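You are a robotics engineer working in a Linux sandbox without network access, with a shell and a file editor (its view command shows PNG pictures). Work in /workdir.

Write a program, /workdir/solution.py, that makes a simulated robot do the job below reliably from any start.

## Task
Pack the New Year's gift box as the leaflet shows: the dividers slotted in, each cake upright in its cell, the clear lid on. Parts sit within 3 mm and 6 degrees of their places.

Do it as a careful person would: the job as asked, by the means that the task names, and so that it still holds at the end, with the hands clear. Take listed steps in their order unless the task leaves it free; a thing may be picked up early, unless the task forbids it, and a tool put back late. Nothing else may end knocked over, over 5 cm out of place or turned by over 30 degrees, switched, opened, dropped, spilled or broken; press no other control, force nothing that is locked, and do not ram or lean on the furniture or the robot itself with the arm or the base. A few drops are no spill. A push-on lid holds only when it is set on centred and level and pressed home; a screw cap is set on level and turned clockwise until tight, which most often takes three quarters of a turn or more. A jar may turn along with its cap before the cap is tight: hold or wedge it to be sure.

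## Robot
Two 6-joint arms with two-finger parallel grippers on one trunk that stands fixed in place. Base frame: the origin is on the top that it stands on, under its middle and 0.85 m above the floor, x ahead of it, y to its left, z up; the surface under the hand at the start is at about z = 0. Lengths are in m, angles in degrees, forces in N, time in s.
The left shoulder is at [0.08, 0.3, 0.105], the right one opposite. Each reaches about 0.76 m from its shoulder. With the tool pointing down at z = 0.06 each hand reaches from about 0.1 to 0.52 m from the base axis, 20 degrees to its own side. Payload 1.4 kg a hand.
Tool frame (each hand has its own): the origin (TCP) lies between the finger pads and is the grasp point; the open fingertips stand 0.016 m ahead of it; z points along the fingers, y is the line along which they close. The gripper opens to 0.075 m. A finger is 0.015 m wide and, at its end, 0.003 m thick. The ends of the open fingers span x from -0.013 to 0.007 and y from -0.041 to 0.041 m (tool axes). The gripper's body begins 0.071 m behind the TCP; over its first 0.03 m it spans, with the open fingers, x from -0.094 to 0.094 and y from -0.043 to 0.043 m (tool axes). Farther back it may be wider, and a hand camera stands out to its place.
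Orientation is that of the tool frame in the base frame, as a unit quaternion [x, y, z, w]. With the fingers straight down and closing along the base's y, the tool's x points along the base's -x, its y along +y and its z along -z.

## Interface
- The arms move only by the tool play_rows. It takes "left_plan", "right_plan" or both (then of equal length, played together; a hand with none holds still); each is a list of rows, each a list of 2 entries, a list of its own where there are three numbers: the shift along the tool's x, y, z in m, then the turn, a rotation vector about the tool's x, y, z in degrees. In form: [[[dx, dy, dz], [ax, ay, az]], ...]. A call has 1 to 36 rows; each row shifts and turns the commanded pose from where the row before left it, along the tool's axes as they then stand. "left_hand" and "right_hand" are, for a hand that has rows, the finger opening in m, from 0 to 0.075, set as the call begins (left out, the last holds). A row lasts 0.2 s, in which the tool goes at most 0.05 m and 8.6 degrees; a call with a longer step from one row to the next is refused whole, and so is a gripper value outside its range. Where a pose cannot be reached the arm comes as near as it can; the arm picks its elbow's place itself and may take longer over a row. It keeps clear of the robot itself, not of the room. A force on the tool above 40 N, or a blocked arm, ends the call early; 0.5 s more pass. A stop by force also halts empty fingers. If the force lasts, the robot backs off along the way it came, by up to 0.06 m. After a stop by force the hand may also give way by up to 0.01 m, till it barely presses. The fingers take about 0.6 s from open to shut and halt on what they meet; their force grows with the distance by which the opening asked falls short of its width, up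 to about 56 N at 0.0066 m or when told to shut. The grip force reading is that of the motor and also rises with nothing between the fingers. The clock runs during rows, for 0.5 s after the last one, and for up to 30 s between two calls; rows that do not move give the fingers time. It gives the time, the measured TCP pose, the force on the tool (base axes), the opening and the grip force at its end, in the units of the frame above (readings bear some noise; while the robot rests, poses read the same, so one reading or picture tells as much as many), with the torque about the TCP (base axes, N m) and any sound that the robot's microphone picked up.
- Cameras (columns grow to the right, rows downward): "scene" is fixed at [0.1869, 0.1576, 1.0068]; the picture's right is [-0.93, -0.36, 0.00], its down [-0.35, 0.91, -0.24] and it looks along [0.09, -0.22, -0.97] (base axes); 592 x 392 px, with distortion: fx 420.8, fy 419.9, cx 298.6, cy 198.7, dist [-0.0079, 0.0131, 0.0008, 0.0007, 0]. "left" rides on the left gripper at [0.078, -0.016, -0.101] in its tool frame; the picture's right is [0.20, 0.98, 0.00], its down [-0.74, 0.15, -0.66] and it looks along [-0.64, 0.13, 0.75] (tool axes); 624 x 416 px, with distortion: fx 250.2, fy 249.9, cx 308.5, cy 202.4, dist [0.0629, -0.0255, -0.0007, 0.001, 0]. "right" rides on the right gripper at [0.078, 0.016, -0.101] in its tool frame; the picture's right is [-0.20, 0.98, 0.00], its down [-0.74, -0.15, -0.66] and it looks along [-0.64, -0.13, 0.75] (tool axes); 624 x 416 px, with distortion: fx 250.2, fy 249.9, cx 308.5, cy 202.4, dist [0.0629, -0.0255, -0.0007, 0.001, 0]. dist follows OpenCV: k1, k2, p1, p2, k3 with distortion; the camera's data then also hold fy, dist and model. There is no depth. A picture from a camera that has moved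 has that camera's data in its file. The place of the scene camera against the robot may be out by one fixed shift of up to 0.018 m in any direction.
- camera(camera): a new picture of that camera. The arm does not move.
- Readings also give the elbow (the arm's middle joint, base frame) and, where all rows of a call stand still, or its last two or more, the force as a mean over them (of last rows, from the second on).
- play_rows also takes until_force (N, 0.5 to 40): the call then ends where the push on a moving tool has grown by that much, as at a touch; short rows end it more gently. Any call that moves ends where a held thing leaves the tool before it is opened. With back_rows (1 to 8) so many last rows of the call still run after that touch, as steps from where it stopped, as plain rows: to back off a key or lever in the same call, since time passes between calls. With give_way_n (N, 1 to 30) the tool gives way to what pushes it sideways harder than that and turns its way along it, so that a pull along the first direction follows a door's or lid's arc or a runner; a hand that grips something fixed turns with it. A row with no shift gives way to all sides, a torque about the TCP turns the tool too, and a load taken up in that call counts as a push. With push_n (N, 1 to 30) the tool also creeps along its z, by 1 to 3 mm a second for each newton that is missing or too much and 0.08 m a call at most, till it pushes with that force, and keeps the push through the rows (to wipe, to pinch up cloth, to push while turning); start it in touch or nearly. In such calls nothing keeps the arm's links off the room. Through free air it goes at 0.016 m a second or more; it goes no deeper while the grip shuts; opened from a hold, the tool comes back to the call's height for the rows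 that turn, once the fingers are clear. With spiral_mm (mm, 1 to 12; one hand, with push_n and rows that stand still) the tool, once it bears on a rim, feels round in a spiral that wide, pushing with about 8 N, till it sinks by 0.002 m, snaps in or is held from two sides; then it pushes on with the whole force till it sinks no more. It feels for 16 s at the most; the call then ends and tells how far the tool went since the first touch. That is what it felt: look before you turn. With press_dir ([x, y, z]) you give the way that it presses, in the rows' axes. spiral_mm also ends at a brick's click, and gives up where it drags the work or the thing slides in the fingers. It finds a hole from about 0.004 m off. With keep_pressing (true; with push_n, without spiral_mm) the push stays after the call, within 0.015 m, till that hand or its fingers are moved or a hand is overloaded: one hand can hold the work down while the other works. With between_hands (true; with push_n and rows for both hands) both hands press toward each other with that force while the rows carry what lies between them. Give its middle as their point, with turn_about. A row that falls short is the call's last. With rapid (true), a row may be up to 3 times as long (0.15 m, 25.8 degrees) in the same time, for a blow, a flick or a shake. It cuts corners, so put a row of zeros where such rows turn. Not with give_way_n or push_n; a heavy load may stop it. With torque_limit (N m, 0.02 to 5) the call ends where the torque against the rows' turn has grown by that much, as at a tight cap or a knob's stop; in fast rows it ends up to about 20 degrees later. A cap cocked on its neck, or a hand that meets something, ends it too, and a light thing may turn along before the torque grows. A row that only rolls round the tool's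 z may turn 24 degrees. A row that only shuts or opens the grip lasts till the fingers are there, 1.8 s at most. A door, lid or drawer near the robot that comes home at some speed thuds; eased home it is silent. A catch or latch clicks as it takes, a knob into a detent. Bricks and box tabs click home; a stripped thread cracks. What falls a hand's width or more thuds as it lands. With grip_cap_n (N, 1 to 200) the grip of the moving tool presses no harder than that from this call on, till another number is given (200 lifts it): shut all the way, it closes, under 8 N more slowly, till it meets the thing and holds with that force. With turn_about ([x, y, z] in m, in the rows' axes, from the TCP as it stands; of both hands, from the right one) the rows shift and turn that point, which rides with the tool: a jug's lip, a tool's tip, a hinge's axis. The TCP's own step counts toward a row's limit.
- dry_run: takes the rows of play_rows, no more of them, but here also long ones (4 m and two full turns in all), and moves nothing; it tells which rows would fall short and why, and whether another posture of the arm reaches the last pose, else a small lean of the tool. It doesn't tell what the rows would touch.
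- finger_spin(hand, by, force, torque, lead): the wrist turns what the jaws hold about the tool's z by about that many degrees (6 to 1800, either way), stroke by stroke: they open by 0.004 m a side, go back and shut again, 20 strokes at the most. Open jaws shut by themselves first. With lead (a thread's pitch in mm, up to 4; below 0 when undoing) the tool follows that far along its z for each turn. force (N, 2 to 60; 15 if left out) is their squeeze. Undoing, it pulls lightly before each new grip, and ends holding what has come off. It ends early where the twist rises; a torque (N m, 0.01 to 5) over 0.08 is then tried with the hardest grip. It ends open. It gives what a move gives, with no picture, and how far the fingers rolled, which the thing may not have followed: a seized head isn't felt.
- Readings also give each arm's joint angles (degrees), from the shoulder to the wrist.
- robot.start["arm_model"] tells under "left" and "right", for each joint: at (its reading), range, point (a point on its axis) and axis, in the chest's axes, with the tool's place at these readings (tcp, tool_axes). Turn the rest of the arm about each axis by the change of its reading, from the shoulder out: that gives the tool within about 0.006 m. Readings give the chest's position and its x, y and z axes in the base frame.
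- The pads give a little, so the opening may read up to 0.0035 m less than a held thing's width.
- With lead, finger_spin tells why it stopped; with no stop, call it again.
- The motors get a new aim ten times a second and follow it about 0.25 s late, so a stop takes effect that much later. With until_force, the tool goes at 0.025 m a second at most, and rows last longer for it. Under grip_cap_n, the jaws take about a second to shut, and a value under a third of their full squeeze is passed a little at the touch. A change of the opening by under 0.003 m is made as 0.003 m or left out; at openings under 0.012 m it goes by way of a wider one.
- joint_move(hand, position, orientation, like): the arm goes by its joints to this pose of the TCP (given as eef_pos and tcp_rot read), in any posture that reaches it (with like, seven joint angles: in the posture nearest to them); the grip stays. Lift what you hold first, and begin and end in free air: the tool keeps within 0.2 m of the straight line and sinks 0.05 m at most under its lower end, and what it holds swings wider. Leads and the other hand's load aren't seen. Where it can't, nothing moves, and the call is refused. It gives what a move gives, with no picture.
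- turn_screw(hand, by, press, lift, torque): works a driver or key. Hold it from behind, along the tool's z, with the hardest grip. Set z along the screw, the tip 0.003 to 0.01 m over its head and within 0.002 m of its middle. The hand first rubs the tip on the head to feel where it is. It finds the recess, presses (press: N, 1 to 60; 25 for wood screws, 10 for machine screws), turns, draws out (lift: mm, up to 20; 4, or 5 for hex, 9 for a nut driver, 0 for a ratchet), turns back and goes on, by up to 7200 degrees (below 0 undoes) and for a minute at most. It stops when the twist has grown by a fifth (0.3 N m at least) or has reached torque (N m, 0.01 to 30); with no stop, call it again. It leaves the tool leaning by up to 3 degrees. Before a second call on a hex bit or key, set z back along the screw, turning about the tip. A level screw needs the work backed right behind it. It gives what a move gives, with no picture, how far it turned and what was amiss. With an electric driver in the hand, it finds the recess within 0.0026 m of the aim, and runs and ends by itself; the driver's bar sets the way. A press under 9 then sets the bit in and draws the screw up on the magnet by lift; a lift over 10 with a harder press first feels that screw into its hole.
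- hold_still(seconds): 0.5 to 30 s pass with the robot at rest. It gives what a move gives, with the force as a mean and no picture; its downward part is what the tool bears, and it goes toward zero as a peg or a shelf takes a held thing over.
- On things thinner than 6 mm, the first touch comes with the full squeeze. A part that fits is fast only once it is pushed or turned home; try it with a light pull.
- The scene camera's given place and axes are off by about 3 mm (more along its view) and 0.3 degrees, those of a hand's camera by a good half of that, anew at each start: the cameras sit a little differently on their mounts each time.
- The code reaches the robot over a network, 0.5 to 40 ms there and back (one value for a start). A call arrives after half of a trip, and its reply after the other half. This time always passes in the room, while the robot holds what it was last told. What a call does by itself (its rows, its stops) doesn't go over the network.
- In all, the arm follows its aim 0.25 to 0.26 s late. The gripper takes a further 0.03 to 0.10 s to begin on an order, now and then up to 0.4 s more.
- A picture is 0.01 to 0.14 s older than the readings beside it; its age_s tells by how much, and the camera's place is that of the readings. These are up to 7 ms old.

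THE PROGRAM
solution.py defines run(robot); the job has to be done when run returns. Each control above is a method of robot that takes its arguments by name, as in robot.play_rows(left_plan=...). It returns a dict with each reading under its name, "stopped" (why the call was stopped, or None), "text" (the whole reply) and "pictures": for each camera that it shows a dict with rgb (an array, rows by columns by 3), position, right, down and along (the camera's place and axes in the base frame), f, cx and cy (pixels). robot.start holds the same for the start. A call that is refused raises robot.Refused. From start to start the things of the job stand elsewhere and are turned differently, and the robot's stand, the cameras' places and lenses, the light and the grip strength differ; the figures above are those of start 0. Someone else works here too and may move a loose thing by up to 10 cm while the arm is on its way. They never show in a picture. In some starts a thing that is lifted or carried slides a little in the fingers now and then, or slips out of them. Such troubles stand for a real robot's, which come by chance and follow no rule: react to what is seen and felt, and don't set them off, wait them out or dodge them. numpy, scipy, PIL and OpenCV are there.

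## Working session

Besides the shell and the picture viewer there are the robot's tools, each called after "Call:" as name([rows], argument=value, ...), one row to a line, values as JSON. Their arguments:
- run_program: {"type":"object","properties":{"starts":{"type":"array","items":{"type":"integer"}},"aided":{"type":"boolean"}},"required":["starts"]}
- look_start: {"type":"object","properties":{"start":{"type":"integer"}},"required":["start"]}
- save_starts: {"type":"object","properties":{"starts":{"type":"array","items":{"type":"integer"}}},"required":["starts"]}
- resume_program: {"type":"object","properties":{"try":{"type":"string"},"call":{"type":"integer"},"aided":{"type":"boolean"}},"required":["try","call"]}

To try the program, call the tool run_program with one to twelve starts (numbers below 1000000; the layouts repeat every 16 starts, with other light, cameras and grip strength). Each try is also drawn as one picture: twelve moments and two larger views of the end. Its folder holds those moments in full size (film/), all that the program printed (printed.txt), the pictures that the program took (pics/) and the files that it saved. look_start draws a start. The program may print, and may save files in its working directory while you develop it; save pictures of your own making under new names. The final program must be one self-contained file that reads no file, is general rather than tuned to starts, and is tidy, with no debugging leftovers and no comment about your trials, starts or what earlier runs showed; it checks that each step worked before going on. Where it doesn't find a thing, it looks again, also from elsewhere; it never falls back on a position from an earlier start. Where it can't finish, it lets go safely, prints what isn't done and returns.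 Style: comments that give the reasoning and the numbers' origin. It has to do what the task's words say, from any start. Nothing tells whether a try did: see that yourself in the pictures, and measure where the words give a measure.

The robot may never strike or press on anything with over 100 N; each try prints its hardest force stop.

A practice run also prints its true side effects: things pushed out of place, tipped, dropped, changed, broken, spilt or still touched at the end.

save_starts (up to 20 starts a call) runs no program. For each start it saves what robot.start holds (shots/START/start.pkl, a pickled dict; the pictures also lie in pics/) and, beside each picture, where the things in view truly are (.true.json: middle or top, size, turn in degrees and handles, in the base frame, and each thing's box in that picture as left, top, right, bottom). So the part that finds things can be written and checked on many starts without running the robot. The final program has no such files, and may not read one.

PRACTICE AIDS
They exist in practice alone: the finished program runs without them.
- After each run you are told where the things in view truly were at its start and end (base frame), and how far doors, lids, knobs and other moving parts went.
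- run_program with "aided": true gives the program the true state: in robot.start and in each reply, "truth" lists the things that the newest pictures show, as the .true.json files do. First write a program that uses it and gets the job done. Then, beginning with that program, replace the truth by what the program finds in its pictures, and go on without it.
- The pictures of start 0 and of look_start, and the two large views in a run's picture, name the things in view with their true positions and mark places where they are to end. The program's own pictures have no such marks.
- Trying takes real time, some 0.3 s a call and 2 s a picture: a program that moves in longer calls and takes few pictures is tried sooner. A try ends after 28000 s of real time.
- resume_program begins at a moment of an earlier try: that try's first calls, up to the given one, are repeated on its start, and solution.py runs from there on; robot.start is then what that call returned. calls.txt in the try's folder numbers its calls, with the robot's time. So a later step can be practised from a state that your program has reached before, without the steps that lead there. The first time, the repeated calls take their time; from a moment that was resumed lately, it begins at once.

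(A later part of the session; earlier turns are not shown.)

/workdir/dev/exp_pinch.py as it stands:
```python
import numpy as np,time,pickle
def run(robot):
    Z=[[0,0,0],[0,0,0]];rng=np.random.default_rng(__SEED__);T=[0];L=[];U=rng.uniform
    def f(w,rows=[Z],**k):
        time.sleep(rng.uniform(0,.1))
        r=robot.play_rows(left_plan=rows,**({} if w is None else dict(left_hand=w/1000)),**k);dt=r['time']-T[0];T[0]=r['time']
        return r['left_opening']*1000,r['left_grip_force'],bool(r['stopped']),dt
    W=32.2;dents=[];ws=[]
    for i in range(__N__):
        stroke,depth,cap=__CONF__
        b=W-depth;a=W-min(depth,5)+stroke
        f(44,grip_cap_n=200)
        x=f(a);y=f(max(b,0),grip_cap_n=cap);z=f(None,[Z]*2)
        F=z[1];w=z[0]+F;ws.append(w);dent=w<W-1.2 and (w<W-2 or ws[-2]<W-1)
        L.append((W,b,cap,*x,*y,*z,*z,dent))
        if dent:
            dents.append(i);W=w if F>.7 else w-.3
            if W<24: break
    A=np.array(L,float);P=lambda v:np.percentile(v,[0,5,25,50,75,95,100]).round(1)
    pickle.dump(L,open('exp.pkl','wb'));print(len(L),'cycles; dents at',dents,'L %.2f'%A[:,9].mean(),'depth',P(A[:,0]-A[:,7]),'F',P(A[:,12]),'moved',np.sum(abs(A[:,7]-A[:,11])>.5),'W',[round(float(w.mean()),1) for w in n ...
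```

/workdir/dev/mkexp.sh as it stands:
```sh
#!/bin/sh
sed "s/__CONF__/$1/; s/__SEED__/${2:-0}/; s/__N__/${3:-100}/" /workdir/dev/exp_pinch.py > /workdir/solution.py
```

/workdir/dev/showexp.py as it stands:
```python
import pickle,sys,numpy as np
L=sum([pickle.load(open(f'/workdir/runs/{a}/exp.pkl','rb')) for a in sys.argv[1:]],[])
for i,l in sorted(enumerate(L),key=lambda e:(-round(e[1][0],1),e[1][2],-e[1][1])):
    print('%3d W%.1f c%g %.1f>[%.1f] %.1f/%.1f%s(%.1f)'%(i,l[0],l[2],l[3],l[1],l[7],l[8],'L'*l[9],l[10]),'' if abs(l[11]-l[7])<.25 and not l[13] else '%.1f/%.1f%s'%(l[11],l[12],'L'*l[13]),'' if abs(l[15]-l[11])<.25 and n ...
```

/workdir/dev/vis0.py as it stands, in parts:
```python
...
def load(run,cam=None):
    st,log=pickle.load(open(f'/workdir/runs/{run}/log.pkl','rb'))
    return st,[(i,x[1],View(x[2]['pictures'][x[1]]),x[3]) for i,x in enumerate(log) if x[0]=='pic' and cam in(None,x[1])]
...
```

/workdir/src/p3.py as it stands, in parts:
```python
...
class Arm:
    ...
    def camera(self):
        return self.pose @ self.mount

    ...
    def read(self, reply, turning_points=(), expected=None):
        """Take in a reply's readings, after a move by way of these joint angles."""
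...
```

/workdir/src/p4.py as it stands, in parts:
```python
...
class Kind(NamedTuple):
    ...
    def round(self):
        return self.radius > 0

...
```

Call:
resume_program(try="016_start7", call=127)

```text
start 7: the program ran to its end; ended at 557 s after 340 calls; force stops 0; side effects: gb cake0 broken; gb cake0 is still touched; picture: runs/025_start7/film.png
truly, at the start (base frame, m): long divider middle [0.447, -0.179, 0.025], turned -98.0 degrees; short divider middle [0.416, -0.175, 0.025], turned -98.0 degrees; short divider middle [0.384, -0.17, 0.025], turned -98.0 degrees; short divider middle [0.352, -0.166, 0.025], turned -98.0 degrees; green tea cake middle [0.272, 0.123, 0.03], turned -8.0 degrees; canele middle [0.408, 0.169, 0.03], turned -8.0 degrees; strawberry cake middle [0.492, -0.22, 0.03], turned -8.0 degrees; canele middle [0.344, 0.177, 0.03], turned -8.0 degrees; canele middle [0.399, 0.106, 0.03], turned -8.0 degrees; strawberry cake middle [0.281, 0.186, 0.03], turned -8.0 degrees; canele middle [0.336, 0.115, 0.03], turned -8.0 degrees; green tea cake middle [0.503, -0.141, 0.03], turned -8.0 degrees; gift box lid middle [0.501, 0.056, 0.044], turned -98.0 degrees; shop scale tare button middle [0.439, 0.301, 0.064], slid to -0.0 (shut 0.0, open 0.002); rusk pouch middle [0.313, -0.363, 0.011], turned -100.0 degrees; shop scale middle [0.59, 0.342, 0.21], turned -98.0 degrees
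truly, at the end (base frame, m): long divider middle [0.27, -0.141, 0.03], turned -98.0 degrees; short divider middle [0.264, -0.185, 0.03], turned 172.0 degrees; short divider middle [0.27, -0.141, 0.03], turned 173.0 degrees; short divider middle [0.276, -0.098, 0.03], turned 172.0 degrees; green tea cake middle [0.272, 0.124, 0.03], turned 5.0 degrees; canele middle [0.408, 0.169, 0.03], turned -8.0 degrees; strawberry cake middle [0.492, -0.22, 0.03], turned -8.0 degrees; canele middle [0.344, 0.177, 0.03], turned -8.0 degrees; canele middle [0.399, 0.106, 0.03], turned -8.0 degrees; strawberry cake middle [0.281, 0.186, 0.03], turned -8.0 degrees; canele middle [0.336, 0.115, 0.03], turned -8.0 degrees; green tea cake middle [0.503, -0.141, 0.03], turned -8.0 degrees; gift box lid middle [0.502, 0.056, 0.044], turned -98.0 degrees; rusk pouch middle [0.297, -0.476, 0.011], turned -95.0 degrees; gift packing tray middle [0.38, -0.054, 0.011], turned -98.0 degrees; sealer time dial middle [0.386, -0.589, 0.03], turned to 0.0 degrees (shut 0.0, open 180.0)
truly, parts that move: shop scale tare button slides from 0 (shut) to 2 (open) mm: -0 at the start, -0 to -0 on the way, -0 at the end; sealer time dial turns from 0 (shut) to 180 (open) degrees: 0 at the start, 0 to 0 on the way, 0 at the end
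85 cycles; dents at [8, 10, 64, 84] L 0.16 depth [0.5 0.9 1.3 1.9 2.7 3.7 4.5] F [0.  0.1 0.7 1.2 1.7 2.4 7. ] moved 8 W [32.3, 27.0, 27.2, 27.1, 27.1, 27.1, 26.9, 26.0, 24.6, 24.4]
```

```bash
cd /workdir && python3 dev/showexp.py 025_start7 | sed 's/c2 //; s/  */ /g' | sort -n | paste - - 
```

```text
 0 W32.2 34.0>[30.9] 31.2/1.0(1.2) 	 1 W32.2 35.2>[31.0] 30.0/7.6(0.8) 30.0/6.1L 30.0/6.1L 
 2 W32.2 34.6>[30.5] 30.8/1.4(0.9) 	 3 W32.2 34.8>[30.8] 31.2/0.6(1.0) 
 4 W32.2 35.2>[30.5] 28.0/3.7L(1.4) 30.6/1.4 	 5 W32.2 34.6>[31.1] 28.4/3.5L(1.3) 31.6/1.2 
 6 W32.2 33.6>[30.3] 30.0/2.1L(1.0) 	 7 W32.2 34.0>[30.2] 29.6/0.5L(1.5) 
 8 W32.2 34.8>[30.7] 29.2/0.6(0.9) DENT	 9 W29.2 32.0>[27.9] 26.8/4.0L(1.3) 27.8/0.2 
 10 W29.2 30.8>[27.3] 25.6/2.6(1.3) DENT	 11 W27.7 30.8>[26.5] 26.8/0.1(1.7) 
 12 W27.7 29.8>[25.8] 26.0/1.0(0.7) 	 13 W27.7 29.0>[25.7] 25.2/1.3L(1.0) 
 14 W27.7 30.2>[25.9] 25.6/1.5L(1.1) 	 15 W27.7 30.6>[26.3] 24.8/3.0(1.8) 
 16 W27.7 30.8>[26.5] 26.8/0.5(5.6) 	 17 W27.7 30.8>[26.2] 24.6/4.6(0.8) 
 18 W27.7 29.6>[26.2] 24.4/3.2(0.7) 	 19 W27.7 30.6>[26.6] 26.8/0.4(1.2) 
 20 W27.7 29.8>[25.7] 24.6/3.8(0.8) 	 21 W27.7 30.4>[26.3] 24.6/1.6(1.2) 
 22 W27.7 30.8>[26.6] 26.8/0.4(5.6) 	 23 W27.7 29.8>[26.1] 26.0/1.0(1.3) 
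 24 W27.7 31.0>[26.4] 27.0/0.0(0.9) 	 25 W27.7 30.0>[25.6] 23.2/4.7L(1.2) 26.2/1.5 
 26 W27.7 30.6>[26.5] 26.8/1.0(0.7) 	 27 W27.7 28.8>[25.8] 25.2/1.3(0.8) 
 28 W27.7 29.2>[25.7] 23.2/4.6L(1.2) 26.2/1.3 	 29 W27.7 30.4>[26.3] 26.4/0.5(1.3) 
 30 W27.7 30.4>[26.5] 26.8/1.2(0.8) 	 31 W27.7 29.6>[26.3] 25.8/1.3(1.3) 
 32 W27.7 29.8>[25.9] 26.0/1.2(1.0) 	 33 W27.7 30.0>[26.0] 26.4/1.1(0.7) 
 34 W27.7 30.4>[25.9] 24.6/1.9(0.9) 	 35 W27.7 28.8>[25.7] 25.0/1.8(0.7) 
 36 W27.7 31.0>[26.2] 27.0/0.0(1.0) 	 37 W27.7 30.0>[25.9] 26.2/1.1(1.0) 
 38 W27.7 30.2>[26.0] 26.4/1.1(0.9) 	 39 W27.7 29.4>[26.0] 25.6/1.0L(1.1) 
 40 W27.7 30.8>[26.5] 25.2/2.2(0.8) 	 41 W27.7 30.0>[25.9] 26.4/1.3(1.0) 
 42 W27.7 30.4>[26.3] 24.6/1.4(1.3) 	 43 W27.7 28.8>[25.7] 25.0/1.5(1.2) 
 44 W27.7 30.0>[26.1] 26.2/1.2L(1.2) 	 45 W27.7 30.2>[25.7] 25.6/1.4L(1.3) 
 46 W27.7 29.6>[26.1] 27.2/0.0(1.2) 24.4/2.5 	 47 W27.7 30.4>[26.5] 24.8/1.3(1.4) 
 48 W27.7 29.8>[26.1] 26.0/0.7(1.3) 	 49 W27.7 30.0>[26.1] 26.2/0.9(0.8) 26.2/0.9L 26.2/0.9L 
 50 W27.7 30.2>[26.4] 26.4/1.1(0.7) 	 51 W27.7 30.4>[26.4] 26.6/1.1(0.9) 
 52 W27.7 29.6>[25.6] 24.4/2.3(1.0) 	 53 W27.7 29.2>[25.8] 25.6/1.4(1.3) 
 54 W27.7 30.6>[26.5] 26.8/0.5(0.9) 	 55 W27.7 29.8>[26.4] 26.0/1.3(1.2) 
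 56 W27.7 30.0>[26.4] 26.2/0.9(1.4) 	 57 W27.7 30.2>[26.3] 24.8/2.4(0.8) 
 58 W27.7 29.6>[26.3] 25.8/1.3(0.7) 	 59 W27.7 29.8>[26.1] 26.8/0.1(1.3) 
 60 W27.7 29.8>[25.6] 25.6/0.0(1.6) 	 61 W27.7 29.6>[26.1] 25.8/0.3(0.8) 
 62 W27.7 30.8>[26.6] 26.8/0.1(0.9) 	 63 W27.7 28.8>[25.7] 25.8/0.2(0.8) 
 64 W27.7 29.8>[26.5] 25.8/0.0(0.8) DENT	 65 W25.5 26.8>[23.3] 23.2/2.5(0.7) 23.2/2.4L 23.2/2.4L 
 66 W25.5 28.4>[23.7] 23.2/3.7(1.0) 23.0/2.9L 23.0/2.9L 	 67 W25.5 28.0>[24.2] 24.4/1.1(0.7) 24.4/1.5L 24.4/1.5L 
 68 W25.5 28.4>[24.1] 24.6/15.0L(1.2) 24.0/2.1L 24.0/2.1L 	 69 W25.5 28.0>[23.8] 24.2/0.2L(1.2) 19.2/7.0 
 70 W25.5 26.8>[23.7] 23.2/1.5(0.8) 	 71 W25.5 28.0>[24.1] 22.6/2.4(0.7) 
 72 W25.5 27.6>[23.5] 23.6/0.8(1.0) 	 73 W25.5 28.6>[24.0] 24.6/0.0(0.8) 
 74 W25.5 27.6>[23.4] 23.8/0.9(0.8) 	 75 W25.5 26.8>[23.5] 23.0/1.1(1.3) 
 76 W25.5 28.0>[24.1] 24.2/0.0(1.2) 	 77 W25.5 28.2>[24.3] 24.2/0.4(1.3) 
 78 W25.5 27.2>[23.7] 23.4/0.9(1.2) 	 79 W25.5 28.4>[24.4] 24.4/0.0(1.3) 
 80 W25.5 28.4>[24.4] 22.8/2.1(1.1) 	 81 W25.5 28.8>[24.0] 24.6/0.1(0.9) 
 82 W25.5 27.6>[24.4] 23.8/0.6(1.3) 	 83 W25.5 27.8>[23.6] 22.4/2.5(0.8) 
 84 W25.5 27.2>[23.6] 21.8/2.3(1.3) DENT	
```

```bash
cd /workdir && cat > solution.py <<'EOF'
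import numpy as np,time,pickle
def run(robot):
    Z=[[0,0,0],[0,0,0]];rng=np.random.default_rng(3);S=[1];out=[]
    def f(w,move=False,**k):
        time.sleep(rng.uniform(0,.1));S[0]*=-1 if move else 1
        return robot.play_rows(left_plan=[[[0,0,.0005*S[0]],[0,0,0]]] if move else [Z],left_hand=w/1000,**k)
    s=lambda r:'%.2f:%.1f/%.1f%s'%(r['time']-t0,r['left_opening']*1000,r['left_grip_force'],'L' if r['stopped'] else '')
    for a,b,cap in [(75,31.2,200),(75,31.2,200),(75,30.5,200),(75,31,2),(75,31,20)]:
        f(44,grip_cap_n=200);t0=f(a)['time'];r=f(b,True,grip_cap_n=cap);o=[s(r)];P=[]
        if r['left_opening']>.0325:
            for i in range(20):
                p=robot.camera(camera='left')['pictures']['left'];P.append((p.get('age_s'),np.array(p['rgb'])[100:330,160:460].astype(np.uint8)));time.sleep(.02)
        o.append(s(robot.play_rows(left_plan=[Z])));out.append(P)
        print(a,b,cap,*o)
    pickle.dump(out,open('exp.pkl','wb'))
EOF
```

```text
(no output)
```

Call:
resume_program(try="016_start7", call=127)

```text
start 7: the program ran to its end; ended at 235 s after 20 calls; force stops 0; side effects: gb cake0 is still touched; picture: runs/026_start7/film.png
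truly, at the start (base frame, m): long divider middle [0.447, -0.179, 0.025], turned -98.0 degrees; short divider middle [0.416, -0.175, 0.025], turned -98.0 degrees; short divider middle [0.384, -0.17, 0.025], turned -98.0 degrees; short divider middle [0.352, -0.166, 0.025], turned -98.0 degrees; green tea cake middle [0.272, 0.123, 0.03], turned -8.0 degrees; canele middle [0.408, 0.169, 0.03], turned -8.0 degrees; strawberry cake middle [0.492, -0.22, 0.03], turned -8.0 degrees; canele middle [0.344, 0.177, 0.03], turned -8.0 degrees; canele middle [0.399, 0.106, 0.03], turned -8.0 degrees; strawberry cake middle [0.281, 0.186, 0.03], turned -8.0 degrees; canele middle [0.336, 0.115, 0.03], turned -8.0 degrees; green tea cake middle [0.503, -0.141, 0.03], turned -8.0 degrees; gift box lid middle [0.501, 0.056, 0.044], turned -98.0 degrees; shop scale tare button middle [0.439, 0.301, 0.064], slid to -0.0 (shut 0.0, open 0.002); rusk pouch middle [0.313, -0.363, 0.011], turned -100.0 degrees; shop scale middle [0.59, 0.342, 0.21], turned -98.0 degrees
truly, at the end (base frame, m): long divider middle [0.27, -0.141, 0.03], turned -98.0 degrees; short divider middle [0.264, -0.185, 0.03], turned 172.0 degrees; short divider middle [0.27, -0.141, 0.03], turned 173.0 degrees; short divider middle [0.276, -0.098, 0.03], turned 172.0 degrees; green tea cake middle [0.273, 0.124, 0.03], turned -8.0 degrees; canele middle [0.408, 0.169, 0.03], turned -8.0 degrees; strawberry cake middle [0.492, -0.22, 0.03], turned -8.0 degrees; canele middle [0.344, 0.177, 0.03], turned -8.0 degrees; canele middle [0.399, 0.106, 0.03], turned -8.0 degrees; strawberry cake middle [0.281, 0.186, 0.03], turned -8.0 degrees; canele middle [0.336, 0.115, 0.03], turned -8.0 degrees; green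 tea cake middle [0.503, -0.141, 0.03], turned -8.0 degrees; gift box lid middle [0.502, 0.056, 0.044], turned -98.0 degrees; rusk pouch middle [0.297, -0.476, 0.011], turned -95.0 degrees; gift packing tray middle [0.38, -0.054, 0.011], turned -98.0 degrees; sealer time dial middle [0.386, -0.589, 0.03], turned to 0.0 degrees (shut 0.0, open 180.0)
truly, parts that move: shop scale tare button slides from 0 (shut) to 2 (open) mm: -0 at the start, -0 to -0 on the way, -0 at the end; sealer time dial turns from 0 (shut) to 180 (open) degrees: 0 at the start, 0 to 0 on the way, 0 at the end
75 31.2 200 1.70:31.0/1.2L 2.40:31.0/1.5
75 31.2 200 1.10:29.6/2.3L 1.80:29.8/3.1
75 30.5 200 1.30:30.4/1.3L 2.00:30.4/1.5
75 31 2 3.40:30.4/2.3 4.10:30.4/1.4
75 31 20 3.00:29.6/2.4L 3.80:29.6/3.0
```

```bash
cd /workdir && sed -i 's/W=32.2;/W=32.4;/' dev/exp_pinch.py && dev/mkexp.sh "[(3.6,3.3,200),(3.6,1.2,200),(3.6,2.2,200)][i%3]" 4 75
```

```text
(no output)
```

Call:
resume_program(try="016_start2", call=133)

```text
start 2: the program ran to its end; ended at 502 s after 300 calls; force stops 0; side effects: gb cake0 broken; gb cake0 is still touched; picture: runs/027_start2/film.png
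truly, at the start (base frame, m): long divider middle [0.45, -0.169, 0.025], turned -95.0 degrees; short divider middle [0.418, -0.167, 0.025], turned -95.0 degrees; short divider middle [0.387, -0.164, 0.025], turned -95.0 degrees; short divider middle [0.355, -0.161, 0.025], turned -95.0 degrees; green tea cake middle [0.261, 0.124, 0.03], turned -5.0 degrees; canele middle [0.394, 0.176, 0.03], turned -5.0 degrees; strawberry cake middle [0.497, -0.208, 0.03], turned -5.0 degrees; canele middle [0.33, 0.181, 0.03], turned -5.0 degrees; canele middle [0.388, 0.113, 0.03], turned -5.0 degrees; strawberry cake middle [0.266, 0.187, 0.03], turned -5.0 degrees; canele middle [0.325, 0.119, 0.03], turned -5.0 degrees; green tea cake middle [0.504, -0.129, 0.03], turned -5.0 degrees; gift box lid middle [0.493, 0.068, 0.044], turned -95.0 degrees; shop scale tare button middle [0.419, 0.31, 0.064], slid to -0.0 (shut 0.0, open 0.002); rusk pouch middle [0.325, -0.359, 0.011], turned -97.0 degrees; shop scale middle [0.567, 0.358, 0.21], turned -95.0 degrees
truly, at the end (base frame, m): long divider middle [0.271, -0.14, 0.03], turned -95.0 degrees; short divider middle [0.267, -0.184, 0.03], turned 175.0 degrees; short divider middle [0.271, -0.14, 0.03], turned 175.0 degrees; short divider middle [0.275, -0.096, 0.03], turned 176.0 degrees; green tea cake middle [0.264, 0.124, 0.03], turned 1.0 degrees; canele middle [0.394, 0.176, 0.03], turned -5.0 degrees; strawberry cake middle [0.497, -0.208, 0.03], turned -5.0 degrees; canele middle [0.33, 0.181, 0.03], turned -5.0 degrees; strawberry cake middle [0.266, 0.187, 0.03], turned -5.0 degrees; canele middle [0.325, 0.119, 0.03], turned -5.0 degrees; green tea cake middle [0.504, -0.129, 0.03], turned -5.0 degrees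; gift box lid middle [0.493, 0.068, 0.044], turned -95.0 degrees; rusk pouch middle [0.325, -0.359, 0.011], turned -97.0 degrees; rusk pouch middle [0.315, -0.474, 0.011], turned -92.0 degrees; gift packing tray middle [0.377, -0.048, 0.011], turned -95.0 degrees; shop scale tare button middle [0.419, 0.31, 0.064], slid to -0.0 (shut 0.0, open 0.002)
truly, parts that move: shop scale tare button slides from 0 (shut) to 2 (open) mm: -0 at the start, -0 to -0 on the way, -0 at the end
75 cycles; dents at [6, 12, 72, 74] L 0.63 depth [0.9 1.2 1.8 2.8 3.3 3.9 4.9] F [0.  0.5 1.4 3.  3.6 4.8 5.2] moved 1 W [31.7, 29.8, 29.0, 29.2, 29.0, 29.1, 28.7, 29.3, 28.7, 27.9]
```

```bash
cd /workdir && python3 dev/showexp.py 027_start2 | sed 's/c200 //; s/  */ /g' | paste - - 
```

```text
 1 W32.4 34.5>[31.2] 29.7/2.2(0.9) 	 4 W32.4 34.8>[31.2] 29.7/3.0(0.8) 
 2 W32.4 33.6>[30.2] 29.1/3.6L(1.6) 	 5 W32.4 33.6>[30.2] 30.3/0.1L(1.0) 
 0 W32.4 33.0>[29.1] 29.4/2.6(1.3) 	 3 W32.4 33.0>[29.1] 29.7/2.7(1.0) 
 6 W32.4 32.4>[29.1] 27.6/3.9(0.8) DENT	 7 W30.7 33.6>[29.5] 29.7/1.1(1.0) 
 10 W30.7 32.7>[29.5] 27.9/3.2(0.8) 	 8 W30.7 31.8>[28.5] 27.3/3.1L(1.0) 
 11 W30.7 31.8>[28.5] 28.8/0.1L(1.0) 	 9 W30.7 31.2>[27.4] 27.9/2.7(1.3) 
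 12 W30.7 30.9>[27.4] 25.8/2.7(1.3) DENT	 13 W28.8 30.9>[27.6] 26.1/4.3(0.8) 
 16 W28.8 31.5>[27.6] 27.6/1.0L(1.1) 	 19 W28.8 31.2>[27.6] 27.3/1.3L(1.0) 
 22 W28.8 31.2>[27.6] 26.1/2.9(1.3) 	 25 W28.8 31.2>[27.6] 27.3/1.3L(1.1) 
 28 W28.8 30.9>[27.6] 26.1/2.9(1.3) 	 31 W28.8 30.9>[27.6] 26.1/2.6(1.3) 
 34 W28.8 31.5>[27.6] 27.6/1.0L(1.1) 	 37 W28.8 31.5>[27.6] 27.6/0.8L(1.0) 
 40 W28.8 30.9>[27.6] 25.8/2.9(1.3) 26.1/2.8 	 43 W28.8 31.5>[27.6] 27.6/0.8L(1.1) 
 46 W28.8 31.5>[27.6] 27.6/0.8L(1.1) 	 49 W28.8 31.8>[27.6] 27.9/0.6(0.8) 
 52 W28.8 31.2>[27.6] 27.3/1.6(0.7) 	 55 W28.8 30.9>[27.6] 25.8/2.9(1.3) 26.1/2.8 
 58 W28.8 30.9>[27.6] 26.1/3.2(0.8) 	 61 W28.8 31.5>[27.6] 27.6/0.5L(1.1) 
 64 W28.8 31.2>[27.6] 27.3/0.8L(1.1) 	 67 W28.8 31.5>[27.6] 27.6/0.5L(1.1) 
 70 W28.8 31.2>[27.6] 26.1/3.1(0.8) 	 14 W28.8 30.0>[26.6] 25.8/3.0L(1.1) 
 17 W28.8 30.6>[26.6] 27.0/2.5(1.0) 	 20 W28.8 30.3>[26.6] 26.7/1.8L(1.2) 
 23 W28.8 30.0>[26.6] 25.8/4.2L(1.1) 	 26 W28.8 30.3>[26.6] 26.7/2.2L(1.3) 
 29 W28.8 30.0>[26.6] 25.8/3.2L(0.9) 	 32 W28.8 30.0>[26.6] 25.5/3.4L(1.0) 
 35 W28.8 30.6>[26.6] 27.0/2.0(1.2) 	 38 W28.8 30.6>[26.6] 27.0/1.5(1.3) 
 41 W28.8 30.0>[26.6] 25.5/3.2L(1.0) 25.8/4.1 	 44 W28.8 30.6>[26.6] 27.0/2.1(0.8) 
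 47 W28.8 30.6>[26.6] 27.0/1.3(1.3) 	 50 W28.8 29.7>[26.6] 25.8/3.6L(1.1) 
 53 W28.8 30.3>[26.6] 26.7/1.9L(1.2) 	 56 W28.8 30.0>[26.6] 25.8/3.1L(1.0) 
 59 W28.8 30.0>[26.6] 25.5/3.1L(1.0) 25.8/3.3 	 62 W28.8 30.6>[26.6] 27.0/1.3(1.3) 
 65 W28.8 30.3>[26.6] 26.7/2.0L(1.3) 	 68 W28.8 30.6>[26.6] 27.0/1.9(1.3) 
 71 W28.8 30.0>[26.6] 27.0/0.1L(1.0) 	 15 W28.8 28.8>[25.5] 25.5/3.8L(1.1) 
 18 W28.8 29.1>[25.5] 25.2/4.9L(1.1) 	 21 W28.8 28.8>[25.5] 25.2/4.2L(1.1) 
 24 W28.8 28.8>[25.5] 25.2/4.4L(1.2) 	 27 W28.8 28.8>[25.5] 24.9/4.1L(0.9) 
 30 W28.8 28.8>[25.5] 24.9/4.4L(1.0) 	 33 W28.8 28.8>[25.5] 25.5/4.4L(1.2) 
 36 W28.8 28.8>[25.5] 25.5/3.7L(1.2) 	 39 W28.8 28.8>[25.5] 24.9/4.5L(1.0) 
 42 W28.8 28.8>[25.5] 25.5/3.4L(1.1) 	 45 W28.8 28.8>[25.5] 25.2/3.3L(1.3) 25.5/3.8 
 48 W28.8 28.8>[25.5] 25.8/3.8L(1.4) 	 51 W28.8 28.8>[25.5] 25.2/4.4L(1.2) 
 54 W28.8 28.8>[25.5] 24.9/5.0L(1.1) 	 57 W28.8 28.8>[25.5] 24.9/4.3L(1.2) 
 60 W28.8 28.8>[25.5] 25.5/3.5L(1.1) 	 63 W28.8 28.8>[25.5] 25.2/3.8(0.7) 25.2/3.6L 25.2/3.6L 
 66 W28.8 28.8>[25.5] 25.5/4.4L(1.2) 	 69 W28.8 28.8>[25.5] 24.9/4.5L(1.2) 25.2/4.7 
 72 W28.8 29.1>[25.5] 25.5/1.4L(1.1) DENT	 73 W27.5 29.4>[26.3] 24.6/3.2(1.3) 
 74 W27.5 28.8>[25.3] 25.8/0.1L(1.1) 24.9/0.0 DENT	
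```

```bash
cd /workdir && python3 - <<'EOF'
s=open('dev/exp_pinch.py').read()
s=s.replace("b=W-depth;a=W-min(depth,5)+stroke","a=W-depth+3").replace("x=f(a);y=","x=f(a);b=x[0]-stroke;y=").replace("W=32.4;","W=32.2;")
open('dev/exp_pinch.py','w').write(s)
EOF
dev/mkexp.sh "U(1.9,2.6),U(1.5,3),200" 5 150
```

```text
(no output)
```

Call:
resume_program(try="016_start7", call=127)

```text
start 7: the program ran to its end; ended at 532 s after 324 calls; force stops 0; side effects: gb cake0 broken; gb cake0 is still touched; picture: runs/028_start7/film.png
truly, at the start (base frame, m): long divider middle [0.447, -0.179, 0.025], turned -98.0 degrees; short divider middle [0.416, -0.175, 0.025], turned -98.0 degrees; short divider middle [0.384, -0.17, 0.025], turned -98.0 degrees; short divider middle [0.352, -0.166, 0.025], turned -98.0 degrees; green tea cake middle [0.272, 0.123, 0.03], turned -8.0 degrees; canele middle [0.408, 0.169, 0.03], turned -8.0 degrees; strawberry cake middle [0.492, -0.22, 0.03], turned -8.0 degrees; canele middle [0.344, 0.177, 0.03], turned -8.0 degrees; canele middle [0.399, 0.106, 0.03], turned -8.0 degrees; strawberry cake middle [0.281, 0.186, 0.03], turned -8.0 degrees; canele middle [0.336, 0.115, 0.03], turned -8.0 degrees; green tea cake middle [0.503, -0.141, 0.03], turned -8.0 degrees; gift box lid middle [0.501, 0.056, 0.044], turned -98.0 degrees; shop scale tare button middle [0.439, 0.301, 0.064], slid to -0.0 (shut 0.0, open 0.002); rusk pouch middle [0.313, -0.363, 0.011], turned -100.0 degrees; shop scale middle [0.59, 0.342, 0.21], turned -98.0 degrees
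truly, at the end (base frame, m): long divider middle [0.27, -0.141, 0.03], turned -98.0 degrees; short divider middle [0.264, -0.185, 0.03], turned 172.0 degrees; short divider middle [0.27, -0.141, 0.03], turned 173.0 degrees; short divider middle [0.276, -0.098, 0.03], turned 172.0 degrees; green tea cake middle [0.272, 0.124, 0.03], turned 5.0 degrees; canele middle [0.408, 0.169, 0.03], turned -8.0 degrees; strawberry cake middle [0.492, -0.22, 0.03], turned -8.0 degrees; canele middle [0.344, 0.177, 0.03], turned -8.0 degrees; canele middle [0.399, 0.106, 0.03], turned -8.0 degrees; strawberry cake middle [0.281, 0.186, 0.03], turned -8.0 degrees; canele middle [0.336, 0.115, 0.03], turned -8.0 degrees; green tea cake middle [0.503, -0.141, 0.03], turned -8.0 degrees; gift box lid middle [0.502, 0.056, 0.044], turned -98.0 degrees; rusk pouch middle [0.297, -0.476, 0.011], turned -95.0 degrees; gift packing tray middle [0.38, -0.054, 0.011], turned -98.0 degrees; sealer time dial middle [0.386, -0.589, 0.03], turned to 0.0 degrees (shut 0.0, open 180.0)
truly, parts that move: shop scale tare button slides from 0 (shut) to 2 (open) mm: -0 at the start, -0 to -0 on the way, -0 at the end; sealer time dial turns from 0 (shut) to 180 (open) degrees: 0 at the start, 0 to 0 on the way, 0 at the end
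81 cycles; dents at [7, 15, 27, 51, 80] L 0.33 depth [1.  1.2 1.4 1.9 2.3 2.9 3.4] F [0.  0.3 0.9 1.3 1.8 3.5 4.3] moved 0 W [31.6, 29.3, 27.7, 26.8, 26.5, 26.1, 26.1, 26.1, 25.6, 24.8]
```

```bash
cd /workdir && cat > dev/showexp2.py <<'EOF'
import pickle,sys,numpy as np,collections
L=sum([pickle.load(open(f'/workdir/runs/{a}/exp.pkl','rb')) for a in sys.argv[1:]],[])
D=collections.defaultdict(collections.Counter)
for l in L: D[(round((l[3]-l[1])*5)/5,round(l[0]-l[3]+3))]['%.1f%s%s'%(l[3]-l[7],'L'*l[9],'' if abs(l[11]-l[7])<.4 else '>%.1f'%(l[3]-l[11]))+'D'*int(l[-1])]+=1
for k in sorted(D): print('stroke,aimdepth',k,dict(sorted(D[k].items())))
EOF
python3 dev/showexp2.py 028_start7
```

```text
stroke,aimdepth (2.0, 1) {'2.8': 1}
stroke,aimdepth (2.0, 2) {'2.6': 3, '2.6L': 2, '2.8': 12, '2.8D': 1, '3.0': 1}
stroke,aimdepth (2.0, 3) {'2.4L': 1, '2.8': 1, '2.8D': 1}
stroke,aimdepth (2.2, 2) {'2.6': 1, '2.6L': 3, '2.8': 9, '2.8D': 2}
stroke,aimdepth (2.2, 3) {'2.2L': 1, '2.6': 1, '2.6L': 2, '2.8': 2, '2.8L': 1, '3.2': 1, '3.2L': 1}
stroke,aimdepth (2.4, 1) {'2.8': 3, '3.0': 1}
stroke,aimdepth (2.4, 2) {'2.0L': 1, '2.6': 2, '2.6L': 2, '2.8': 3, '2.8L': 3, '3.0': 1, '3.4L': 2}
stroke,aimdepth (2.4, 3) {'2.6L': 2, '2.8D': 1, '2.8L': 1, '3.2L': 2}
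stroke,aimdepth (2.6, 1) {'2.8': 1}
stroke,aimdepth (2.6, 2) {'2.6L': 1, '2.8': 6, '2.8L': 1}
stroke,aimdepth (2.6, 3) {'2.6L': 1}
```

```bash
cd /workdir && python3 - <<'EOF'
import pickle
L=pickle.load(open('runs/028_start7/exp.pkl','rb'))
o=['%2d %.1f/%.1f%s(%.1f) [%.1f] %.1f/%.1f%s(%.1f) W%.1f'%(i,l[3],l[4],'L'*l[5],l[6],l[1],l[7],l[8],'L'*l[9],l[10],l[11]+(l[12]+l[8])/2) for i,l in enumerate(L)]
for i in range(27): print(' | '.join(o[i::27]))
EOF
```

```text
 0 32.0/0.3(0.9) [29.5] 28.8/2.7L(1.4) W31.7 | 27 29.6/0.1(1.0) [27.4] 26.8/1.1(1.3) W27.6 | 54 26.8/0.1(1.0) [24.5] 24.0/1.4L(0.9) W25.7
 1 33.6/0.0(0.8) [31.4] 31.0/0.7(0.8) W32.1 | 28 28.0/0.7(1.0) [25.7] 26.0/0.1L(0.9) W26.1 | 55 26.2/0.3(1.0) [23.7] 22.8/3.2L(1.0) W26.4
 2 32.0/0.3(1.0) [29.8] 28.8/2.9(0.8) W32.0 | 29 27.2/0.3(1.0) [24.8] 24.4/1.5L(1.0) W25.9 | 56 26.8/0.1(0.9) [24.5] 24.2/1.2L(1.1) W25.8
 3 33.6/0.0(0.9) [31.2] 31.0/1.0L(1.0) W32.2 | 30 28.4/0.0(0.9) [26.5] 25.6/1.3(1.3) W26.8 | 57 27.2/0.0(1.0) [24.9] 24.4/1.3L(1.0) W25.8
 4 32.0/0.5(1.0) [29.6] 28.8/3.4L(0.9) W32.2 | 31 28.6/0.0(0.9) [26.7] 25.8/0.5(0.8) W26.4 | 58 26.4/0.1(0.9) [24.3] 23.8/1.8L(1.0) W25.9
 5 33.6/0.0(1.0) [31.2] 31.0/2.0L(1.0) W32.6 | 32 27.8/0.1(0.9) [25.7] 25.0/0.6(1.3) W25.9 | 59 26.0/1.0(0.9) [23.7] 22.8/3.8L(1.0) W26.6
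 6 33.0/0.1(1.0) [30.5] 30.4/0.1(1.5) W30.4 | 33 28.0/0.0(1.2) [26.0] 25.2/0.8(1.3) W26.0 | 60 26.8/0.1(1.0) [24.7] 24.2/2.3(1.3) W26.1
 7 33.2/0.0(1.2) [31.1] 30.4/0.0(1.2) W30.4 | 34 28.2/0.0(0.9) [26.3] 25.6/1.4(0.8) W26.7 | 61 27.2/0.0(1.0) [25.1] 24.4/1.4(1.3) W26.1
 8 30.4/0.0(1.0) [28.5] 27.6/1.4(0.8) W29.3 | 35 28.4/0.3(1.0) [25.9] 25.6/0.9(0.7) W26.6 | 62 26.4/0.1(0.9) [24.5] 23.8/1.2L(1.0) W25.6
 9 30.8/0.0(0.9) [28.6] 28.0/1.6(1.3) W29.7 | 36 27.6/0.0(1.0) [25.4] 24.8/0.6(1.3) W25.8 | 63 26.8/0.0(1.0) [24.3] 24.2/1.8L(1.1) W26.1
10 31.0/0.0(0.9) [28.6] 28.2/1.6L(0.9) W30.0 | 37 26.8/0.0(0.9) [24.4] 24.2/1.2L(1.1) W26.0 | 64 26.4/0.0(1.1) [24.4] 23.6/2.5(1.2) W26.0
11 31.2/0.1(1.0) [28.9] 28.4/0.8(1.2) W29.4 | 38 28.2/0.0(1.0) [25.7] 25.4/1.3(1.2) W26.8 | 65 26.8/0.0(1.0) [24.6] 24.0/2.1(0.8) W26.2
12 30.4/0.0(1.0) [28.2] 27.8/1.9L(1.1) W29.7 | 39 28.4/0.0(0.7) [26.3] 25.6/1.0(1.2) W26.6 | 66 26.2/0.6(1.0) [23.8] 22.8/3.4L(0.8) W26.6
13 31.8/0.1(1.0) [29.3] 29.0/0.0(0.8) W29.6 | 40 28.6/0.0(1.1) [26.1] 25.8/1.1(0.7) W26.8 | 67 26.8/0.1(0.9) [24.7] 24.2/2.1L(1.1) W26.4
14 30.0/1.1(1.0) [27.8] 27.8/0.5L(0.7) W28.3 | 41 28.8/0.1(1.0) [26.3] 26.0/1.0(0.8) W26.9 | 68 27.2/0.0(1.0) [24.7] 24.4/1.0L(1.0) W25.8
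15 30.0/0.0(0.9) [27.7] 27.2/0.7(1.4) W28.2 | 42 28.0/0.0(1.1) [25.8] 25.2/1.4(1.2) W26.4 | 69 25.8/0.9(0.9) [23.4] 23.2/0.0L(0.9) W24.2
16 30.2/0.0(0.9) [27.7] 27.4/0.9(0.8) W28.2 | 43 28.2/0.0(0.9) [26.2] 25.4/0.7(1.3) W25.9 | 70 26.4/0.1(0.9) [23.8] 23.6/0.8(1.4) W24.7
17 29.4/0.0(0.9) [27.4] 26.6/0.9(0.8) W27.5 | 44 27.4/0.1(1.0) [25.2] 24.6/1.7(0.8) W26.2 | 71 26.6/0.1(1.0) [24.4] 23.8/0.9(1.3) W24.8
18 29.6/0.1(0.9) [27.1] 26.8/1.2(1.3) W27.8 | 45 27.6/0.1(1.0) [25.7] 24.8/1.0(0.8) W25.9 | 72 25.8/0.1(0.9) [23.5] 23.0/1.7(1.3) W24.6
19 28.8/0.1(1.0) [26.7] 26.0/1.6L(0.9) W27.7 | 46 26.8/0.0(1.0) [24.5] 24.2/1.4L(1.0) W25.9 | 73 27.2/0.0(1.0) [25.0] 24.4/0.6(1.2) W25.5
20 30.0/0.0(1.0) [27.5] 27.2/1.2(1.2) W28.3 | 47 28.4/0.0(1.0) [25.8] 25.6/1.0(1.3) W26.5 | 74 26.4/0.1(0.9) [24.3] 23.6/0.9(1.3) W24.8
21 29.2/0.1(1.0) [26.9] 26.4/1.1(0.7) W27.6 | 48 27.6/0.0(1.0) [25.6] 24.6/1.6(0.8) W25.8 | 75 26.4/0.1(0.9) [24.1] 23.6/1.2(1.3) W24.6
22 29.6/0.1(1.0) [27.6] 26.8/0.9(1.2) W27.5 | 49 28.8/0.2(1.0) [26.4] 25.8/0.9(1.3) W26.6 | 76 26.8/0.1(1.0) [24.4] 23.8/0.3(0.8) W24.4
23 29.6/0.0(1.0) [27.5] 26.8/1.3(0.8) W28.0 | 50 27.8/0.0(0.9) [25.4] 25.2/0.3(1.2) W25.6 | 77 25.8/0.0(1.0) [23.2] 23.2/1.2L(0.9) W24.3
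24 28.8/0.0(1.0) [26.6] 26.2/1.7(0.7) W27.8 | 51 27.2/0.0(1.0) [25.2] 24.4/1.4(1.3) W25.8 | 78 27.2/0.1(1.0) [24.9] 24.4/1.0(1.3) W25.4
25 29.2/0.1(0.9) [26.9] 26.4/1.7(0.8) W27.8 | 52 25.6/1.5(0.9) [23.7] 23.2/3.2L(1.1) W26.6 | 79 26.4/0.1(0.9) [24.4] 23.6/1.2(1.3) W24.7
26 29.4/0.0(1.0) [27.5] 26.8/1.4(1.2) W27.7 | 53 26.2/0.1(1.0) [24.1] 23.6/2.3L(0.9) W25.8 | 80 26.4/0.0(1.0) [24.1] 23.6/1.1(0.8) W24.4
```

```bash
cd /workdir && cat > dev/exp_pinch2.py <<'EOF'
import numpy as np,time,pickle
def run(robot):
    Z=[[0,0,0],[0,0,0]];rng=np.random.default_rng(7);L=[]
    def f(w):
        time.sleep(rng.uniform(0,.1))
        r=robot.play_rows(left_plan=[Z],**({} if w is None else dict(left_hand=w/1000,grip_cap_n=200)))
        return r['left_opening']*1000,r['left_grip_force'],bool(r['stopped'])
    for i in range(130):
        o=f(44)[0];aim=31.5
        for step in range(4):
            o=f(aim+3)[0];y=f(o-2.05);z=f(None);F=(y[1]+z[1])/2
            if F>0.8: break
            aim=z[0]-1;f(aim+6)
        L.append((step,o,*y,*z,F))
    A=np.array(L,float);P=lambda v:np.percentile(v,[0,5,25,50,75,95,100]).round(1)
    pickle.dump(L,open('exp.pkl','wb'));print('steps',np.bincount(A[:,0].astype(int)),'L',A[:,4].mean(),'stroke',P(A[:,1]-A[:,5]),'F',P(A[:,-1]),'moved',np.sum(abs(A[:,2]-A[:,5])>.5),'W',[round(float(w.mean()),1) for w in np.array_split(A[:,5]+A[:,-1],13)])
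EOF
cp dev/exp_pinch2.py solution.py
```

```text
(no output)
```

Call:
resume_program(try="016_start7", call=127)

```text
start 7: the program ran to its end; ended at 981 s after 812 calls; force stops 0; side effects: gb cake0 is still touched; picture: runs/029_start7/film.png
truly, at the start (base frame, m): long divider middle [0.447, -0.179, 0.025], turned -98.0 degrees; short divider middle [0.416, -0.175, 0.025], turned -98.0 degrees; short divider middle [0.384, -0.17, 0.025], turned -98.0 degrees; short divider middle [0.352, -0.166, 0.025], turned -98.0 degrees; green tea cake middle [0.272, 0.123, 0.03], turned -8.0 degrees; canele middle [0.408, 0.169, 0.03], turned -8.0 degrees; strawberry cake middle [0.492, -0.22, 0.03], turned -8.0 degrees; canele middle [0.344, 0.177, 0.03], turned -8.0 degrees; canele middle [0.399, 0.106, 0.03], turned -8.0 degrees; strawberry cake middle [0.281, 0.186, 0.03], turned -8.0 degrees; canele middle [0.336, 0.115, 0.03], turned -8.0 degrees; green tea cake middle [0.503, -0.141, 0.03], turned -8.0 degrees; gift box lid middle [0.501, 0.056, 0.044], turned -98.0 degrees; shop scale tare button middle [0.439, 0.301, 0.064], slid to -0.0 (shut 0.0, open 0.002); rusk pouch middle [0.313, -0.363, 0.011], turned -100.0 degrees; shop scale middle [0.59, 0.342, 0.21], turned -98.0 degrees
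truly, at the end (base frame, m): long divider middle [0.27, -0.141, 0.03], turned -98.0 degrees; short divider middle [0.264, -0.185, 0.03], turned 172.0 degrees; short divider middle [0.27, -0.141, 0.03], turned 173.0 degrees; short divider middle [0.276, -0.098, 0.03], turned 172.0 degrees; green tea cake middle [0.273, 0.124, 0.03], turned -6.0 degrees; canele middle [0.408, 0.169, 0.03], turned -8.0 degrees; strawberry cake middle [0.492, -0.22, 0.03], turned -8.0 degrees; canele middle [0.344, 0.177, 0.03], turned -8.0 degrees; canele middle [0.399, 0.106, 0.03], turned -8.0 degrees; strawberry cake middle [0.281, 0.186, 0.03], turned -8.0 degrees; canele middle [0.336, 0.115, 0.03], turned -8.0 degrees; green tea cake middle [0.503, -0.141, 0.03], turned -8.0 degrees; gift box lid middle [0.502, 0.056, 0.044], turned -98.0 degrees; rusk pouch middle [0.297, -0.476, 0.011], turned -95.0 degrees; gift packing tray middle [0.38, -0.054, 0.011], turned -98.0 degrees; sealer time dial middle [0.386, -0.589, 0.03], turned to 0.0 degrees (shut 0.0, open 180.0)
truly, parts that move: shop scale tare button slides from 0 (shut) to 2 (open) mm: -0 at the start, -0 to -0 on the way, -0 at the end; sealer time dial turns from 0 (shut) to 180 (open) degrees: 0 at the start, 0 to 0 on the way, 0 at the end
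steps [60 67  3] L 0.0 stroke [2.6 2.6 2.8 2.8 2.8 3.  3. ] F [0.8 0.8 1.  1.2 1.4 1.6 1.8] moved 0 W [32.4, 32.5, 32.5, 32.3, 32.4, 32.3, 32.6, 32.4, 32.4, 32.4, 32.3, 32.3, 32.4]
```

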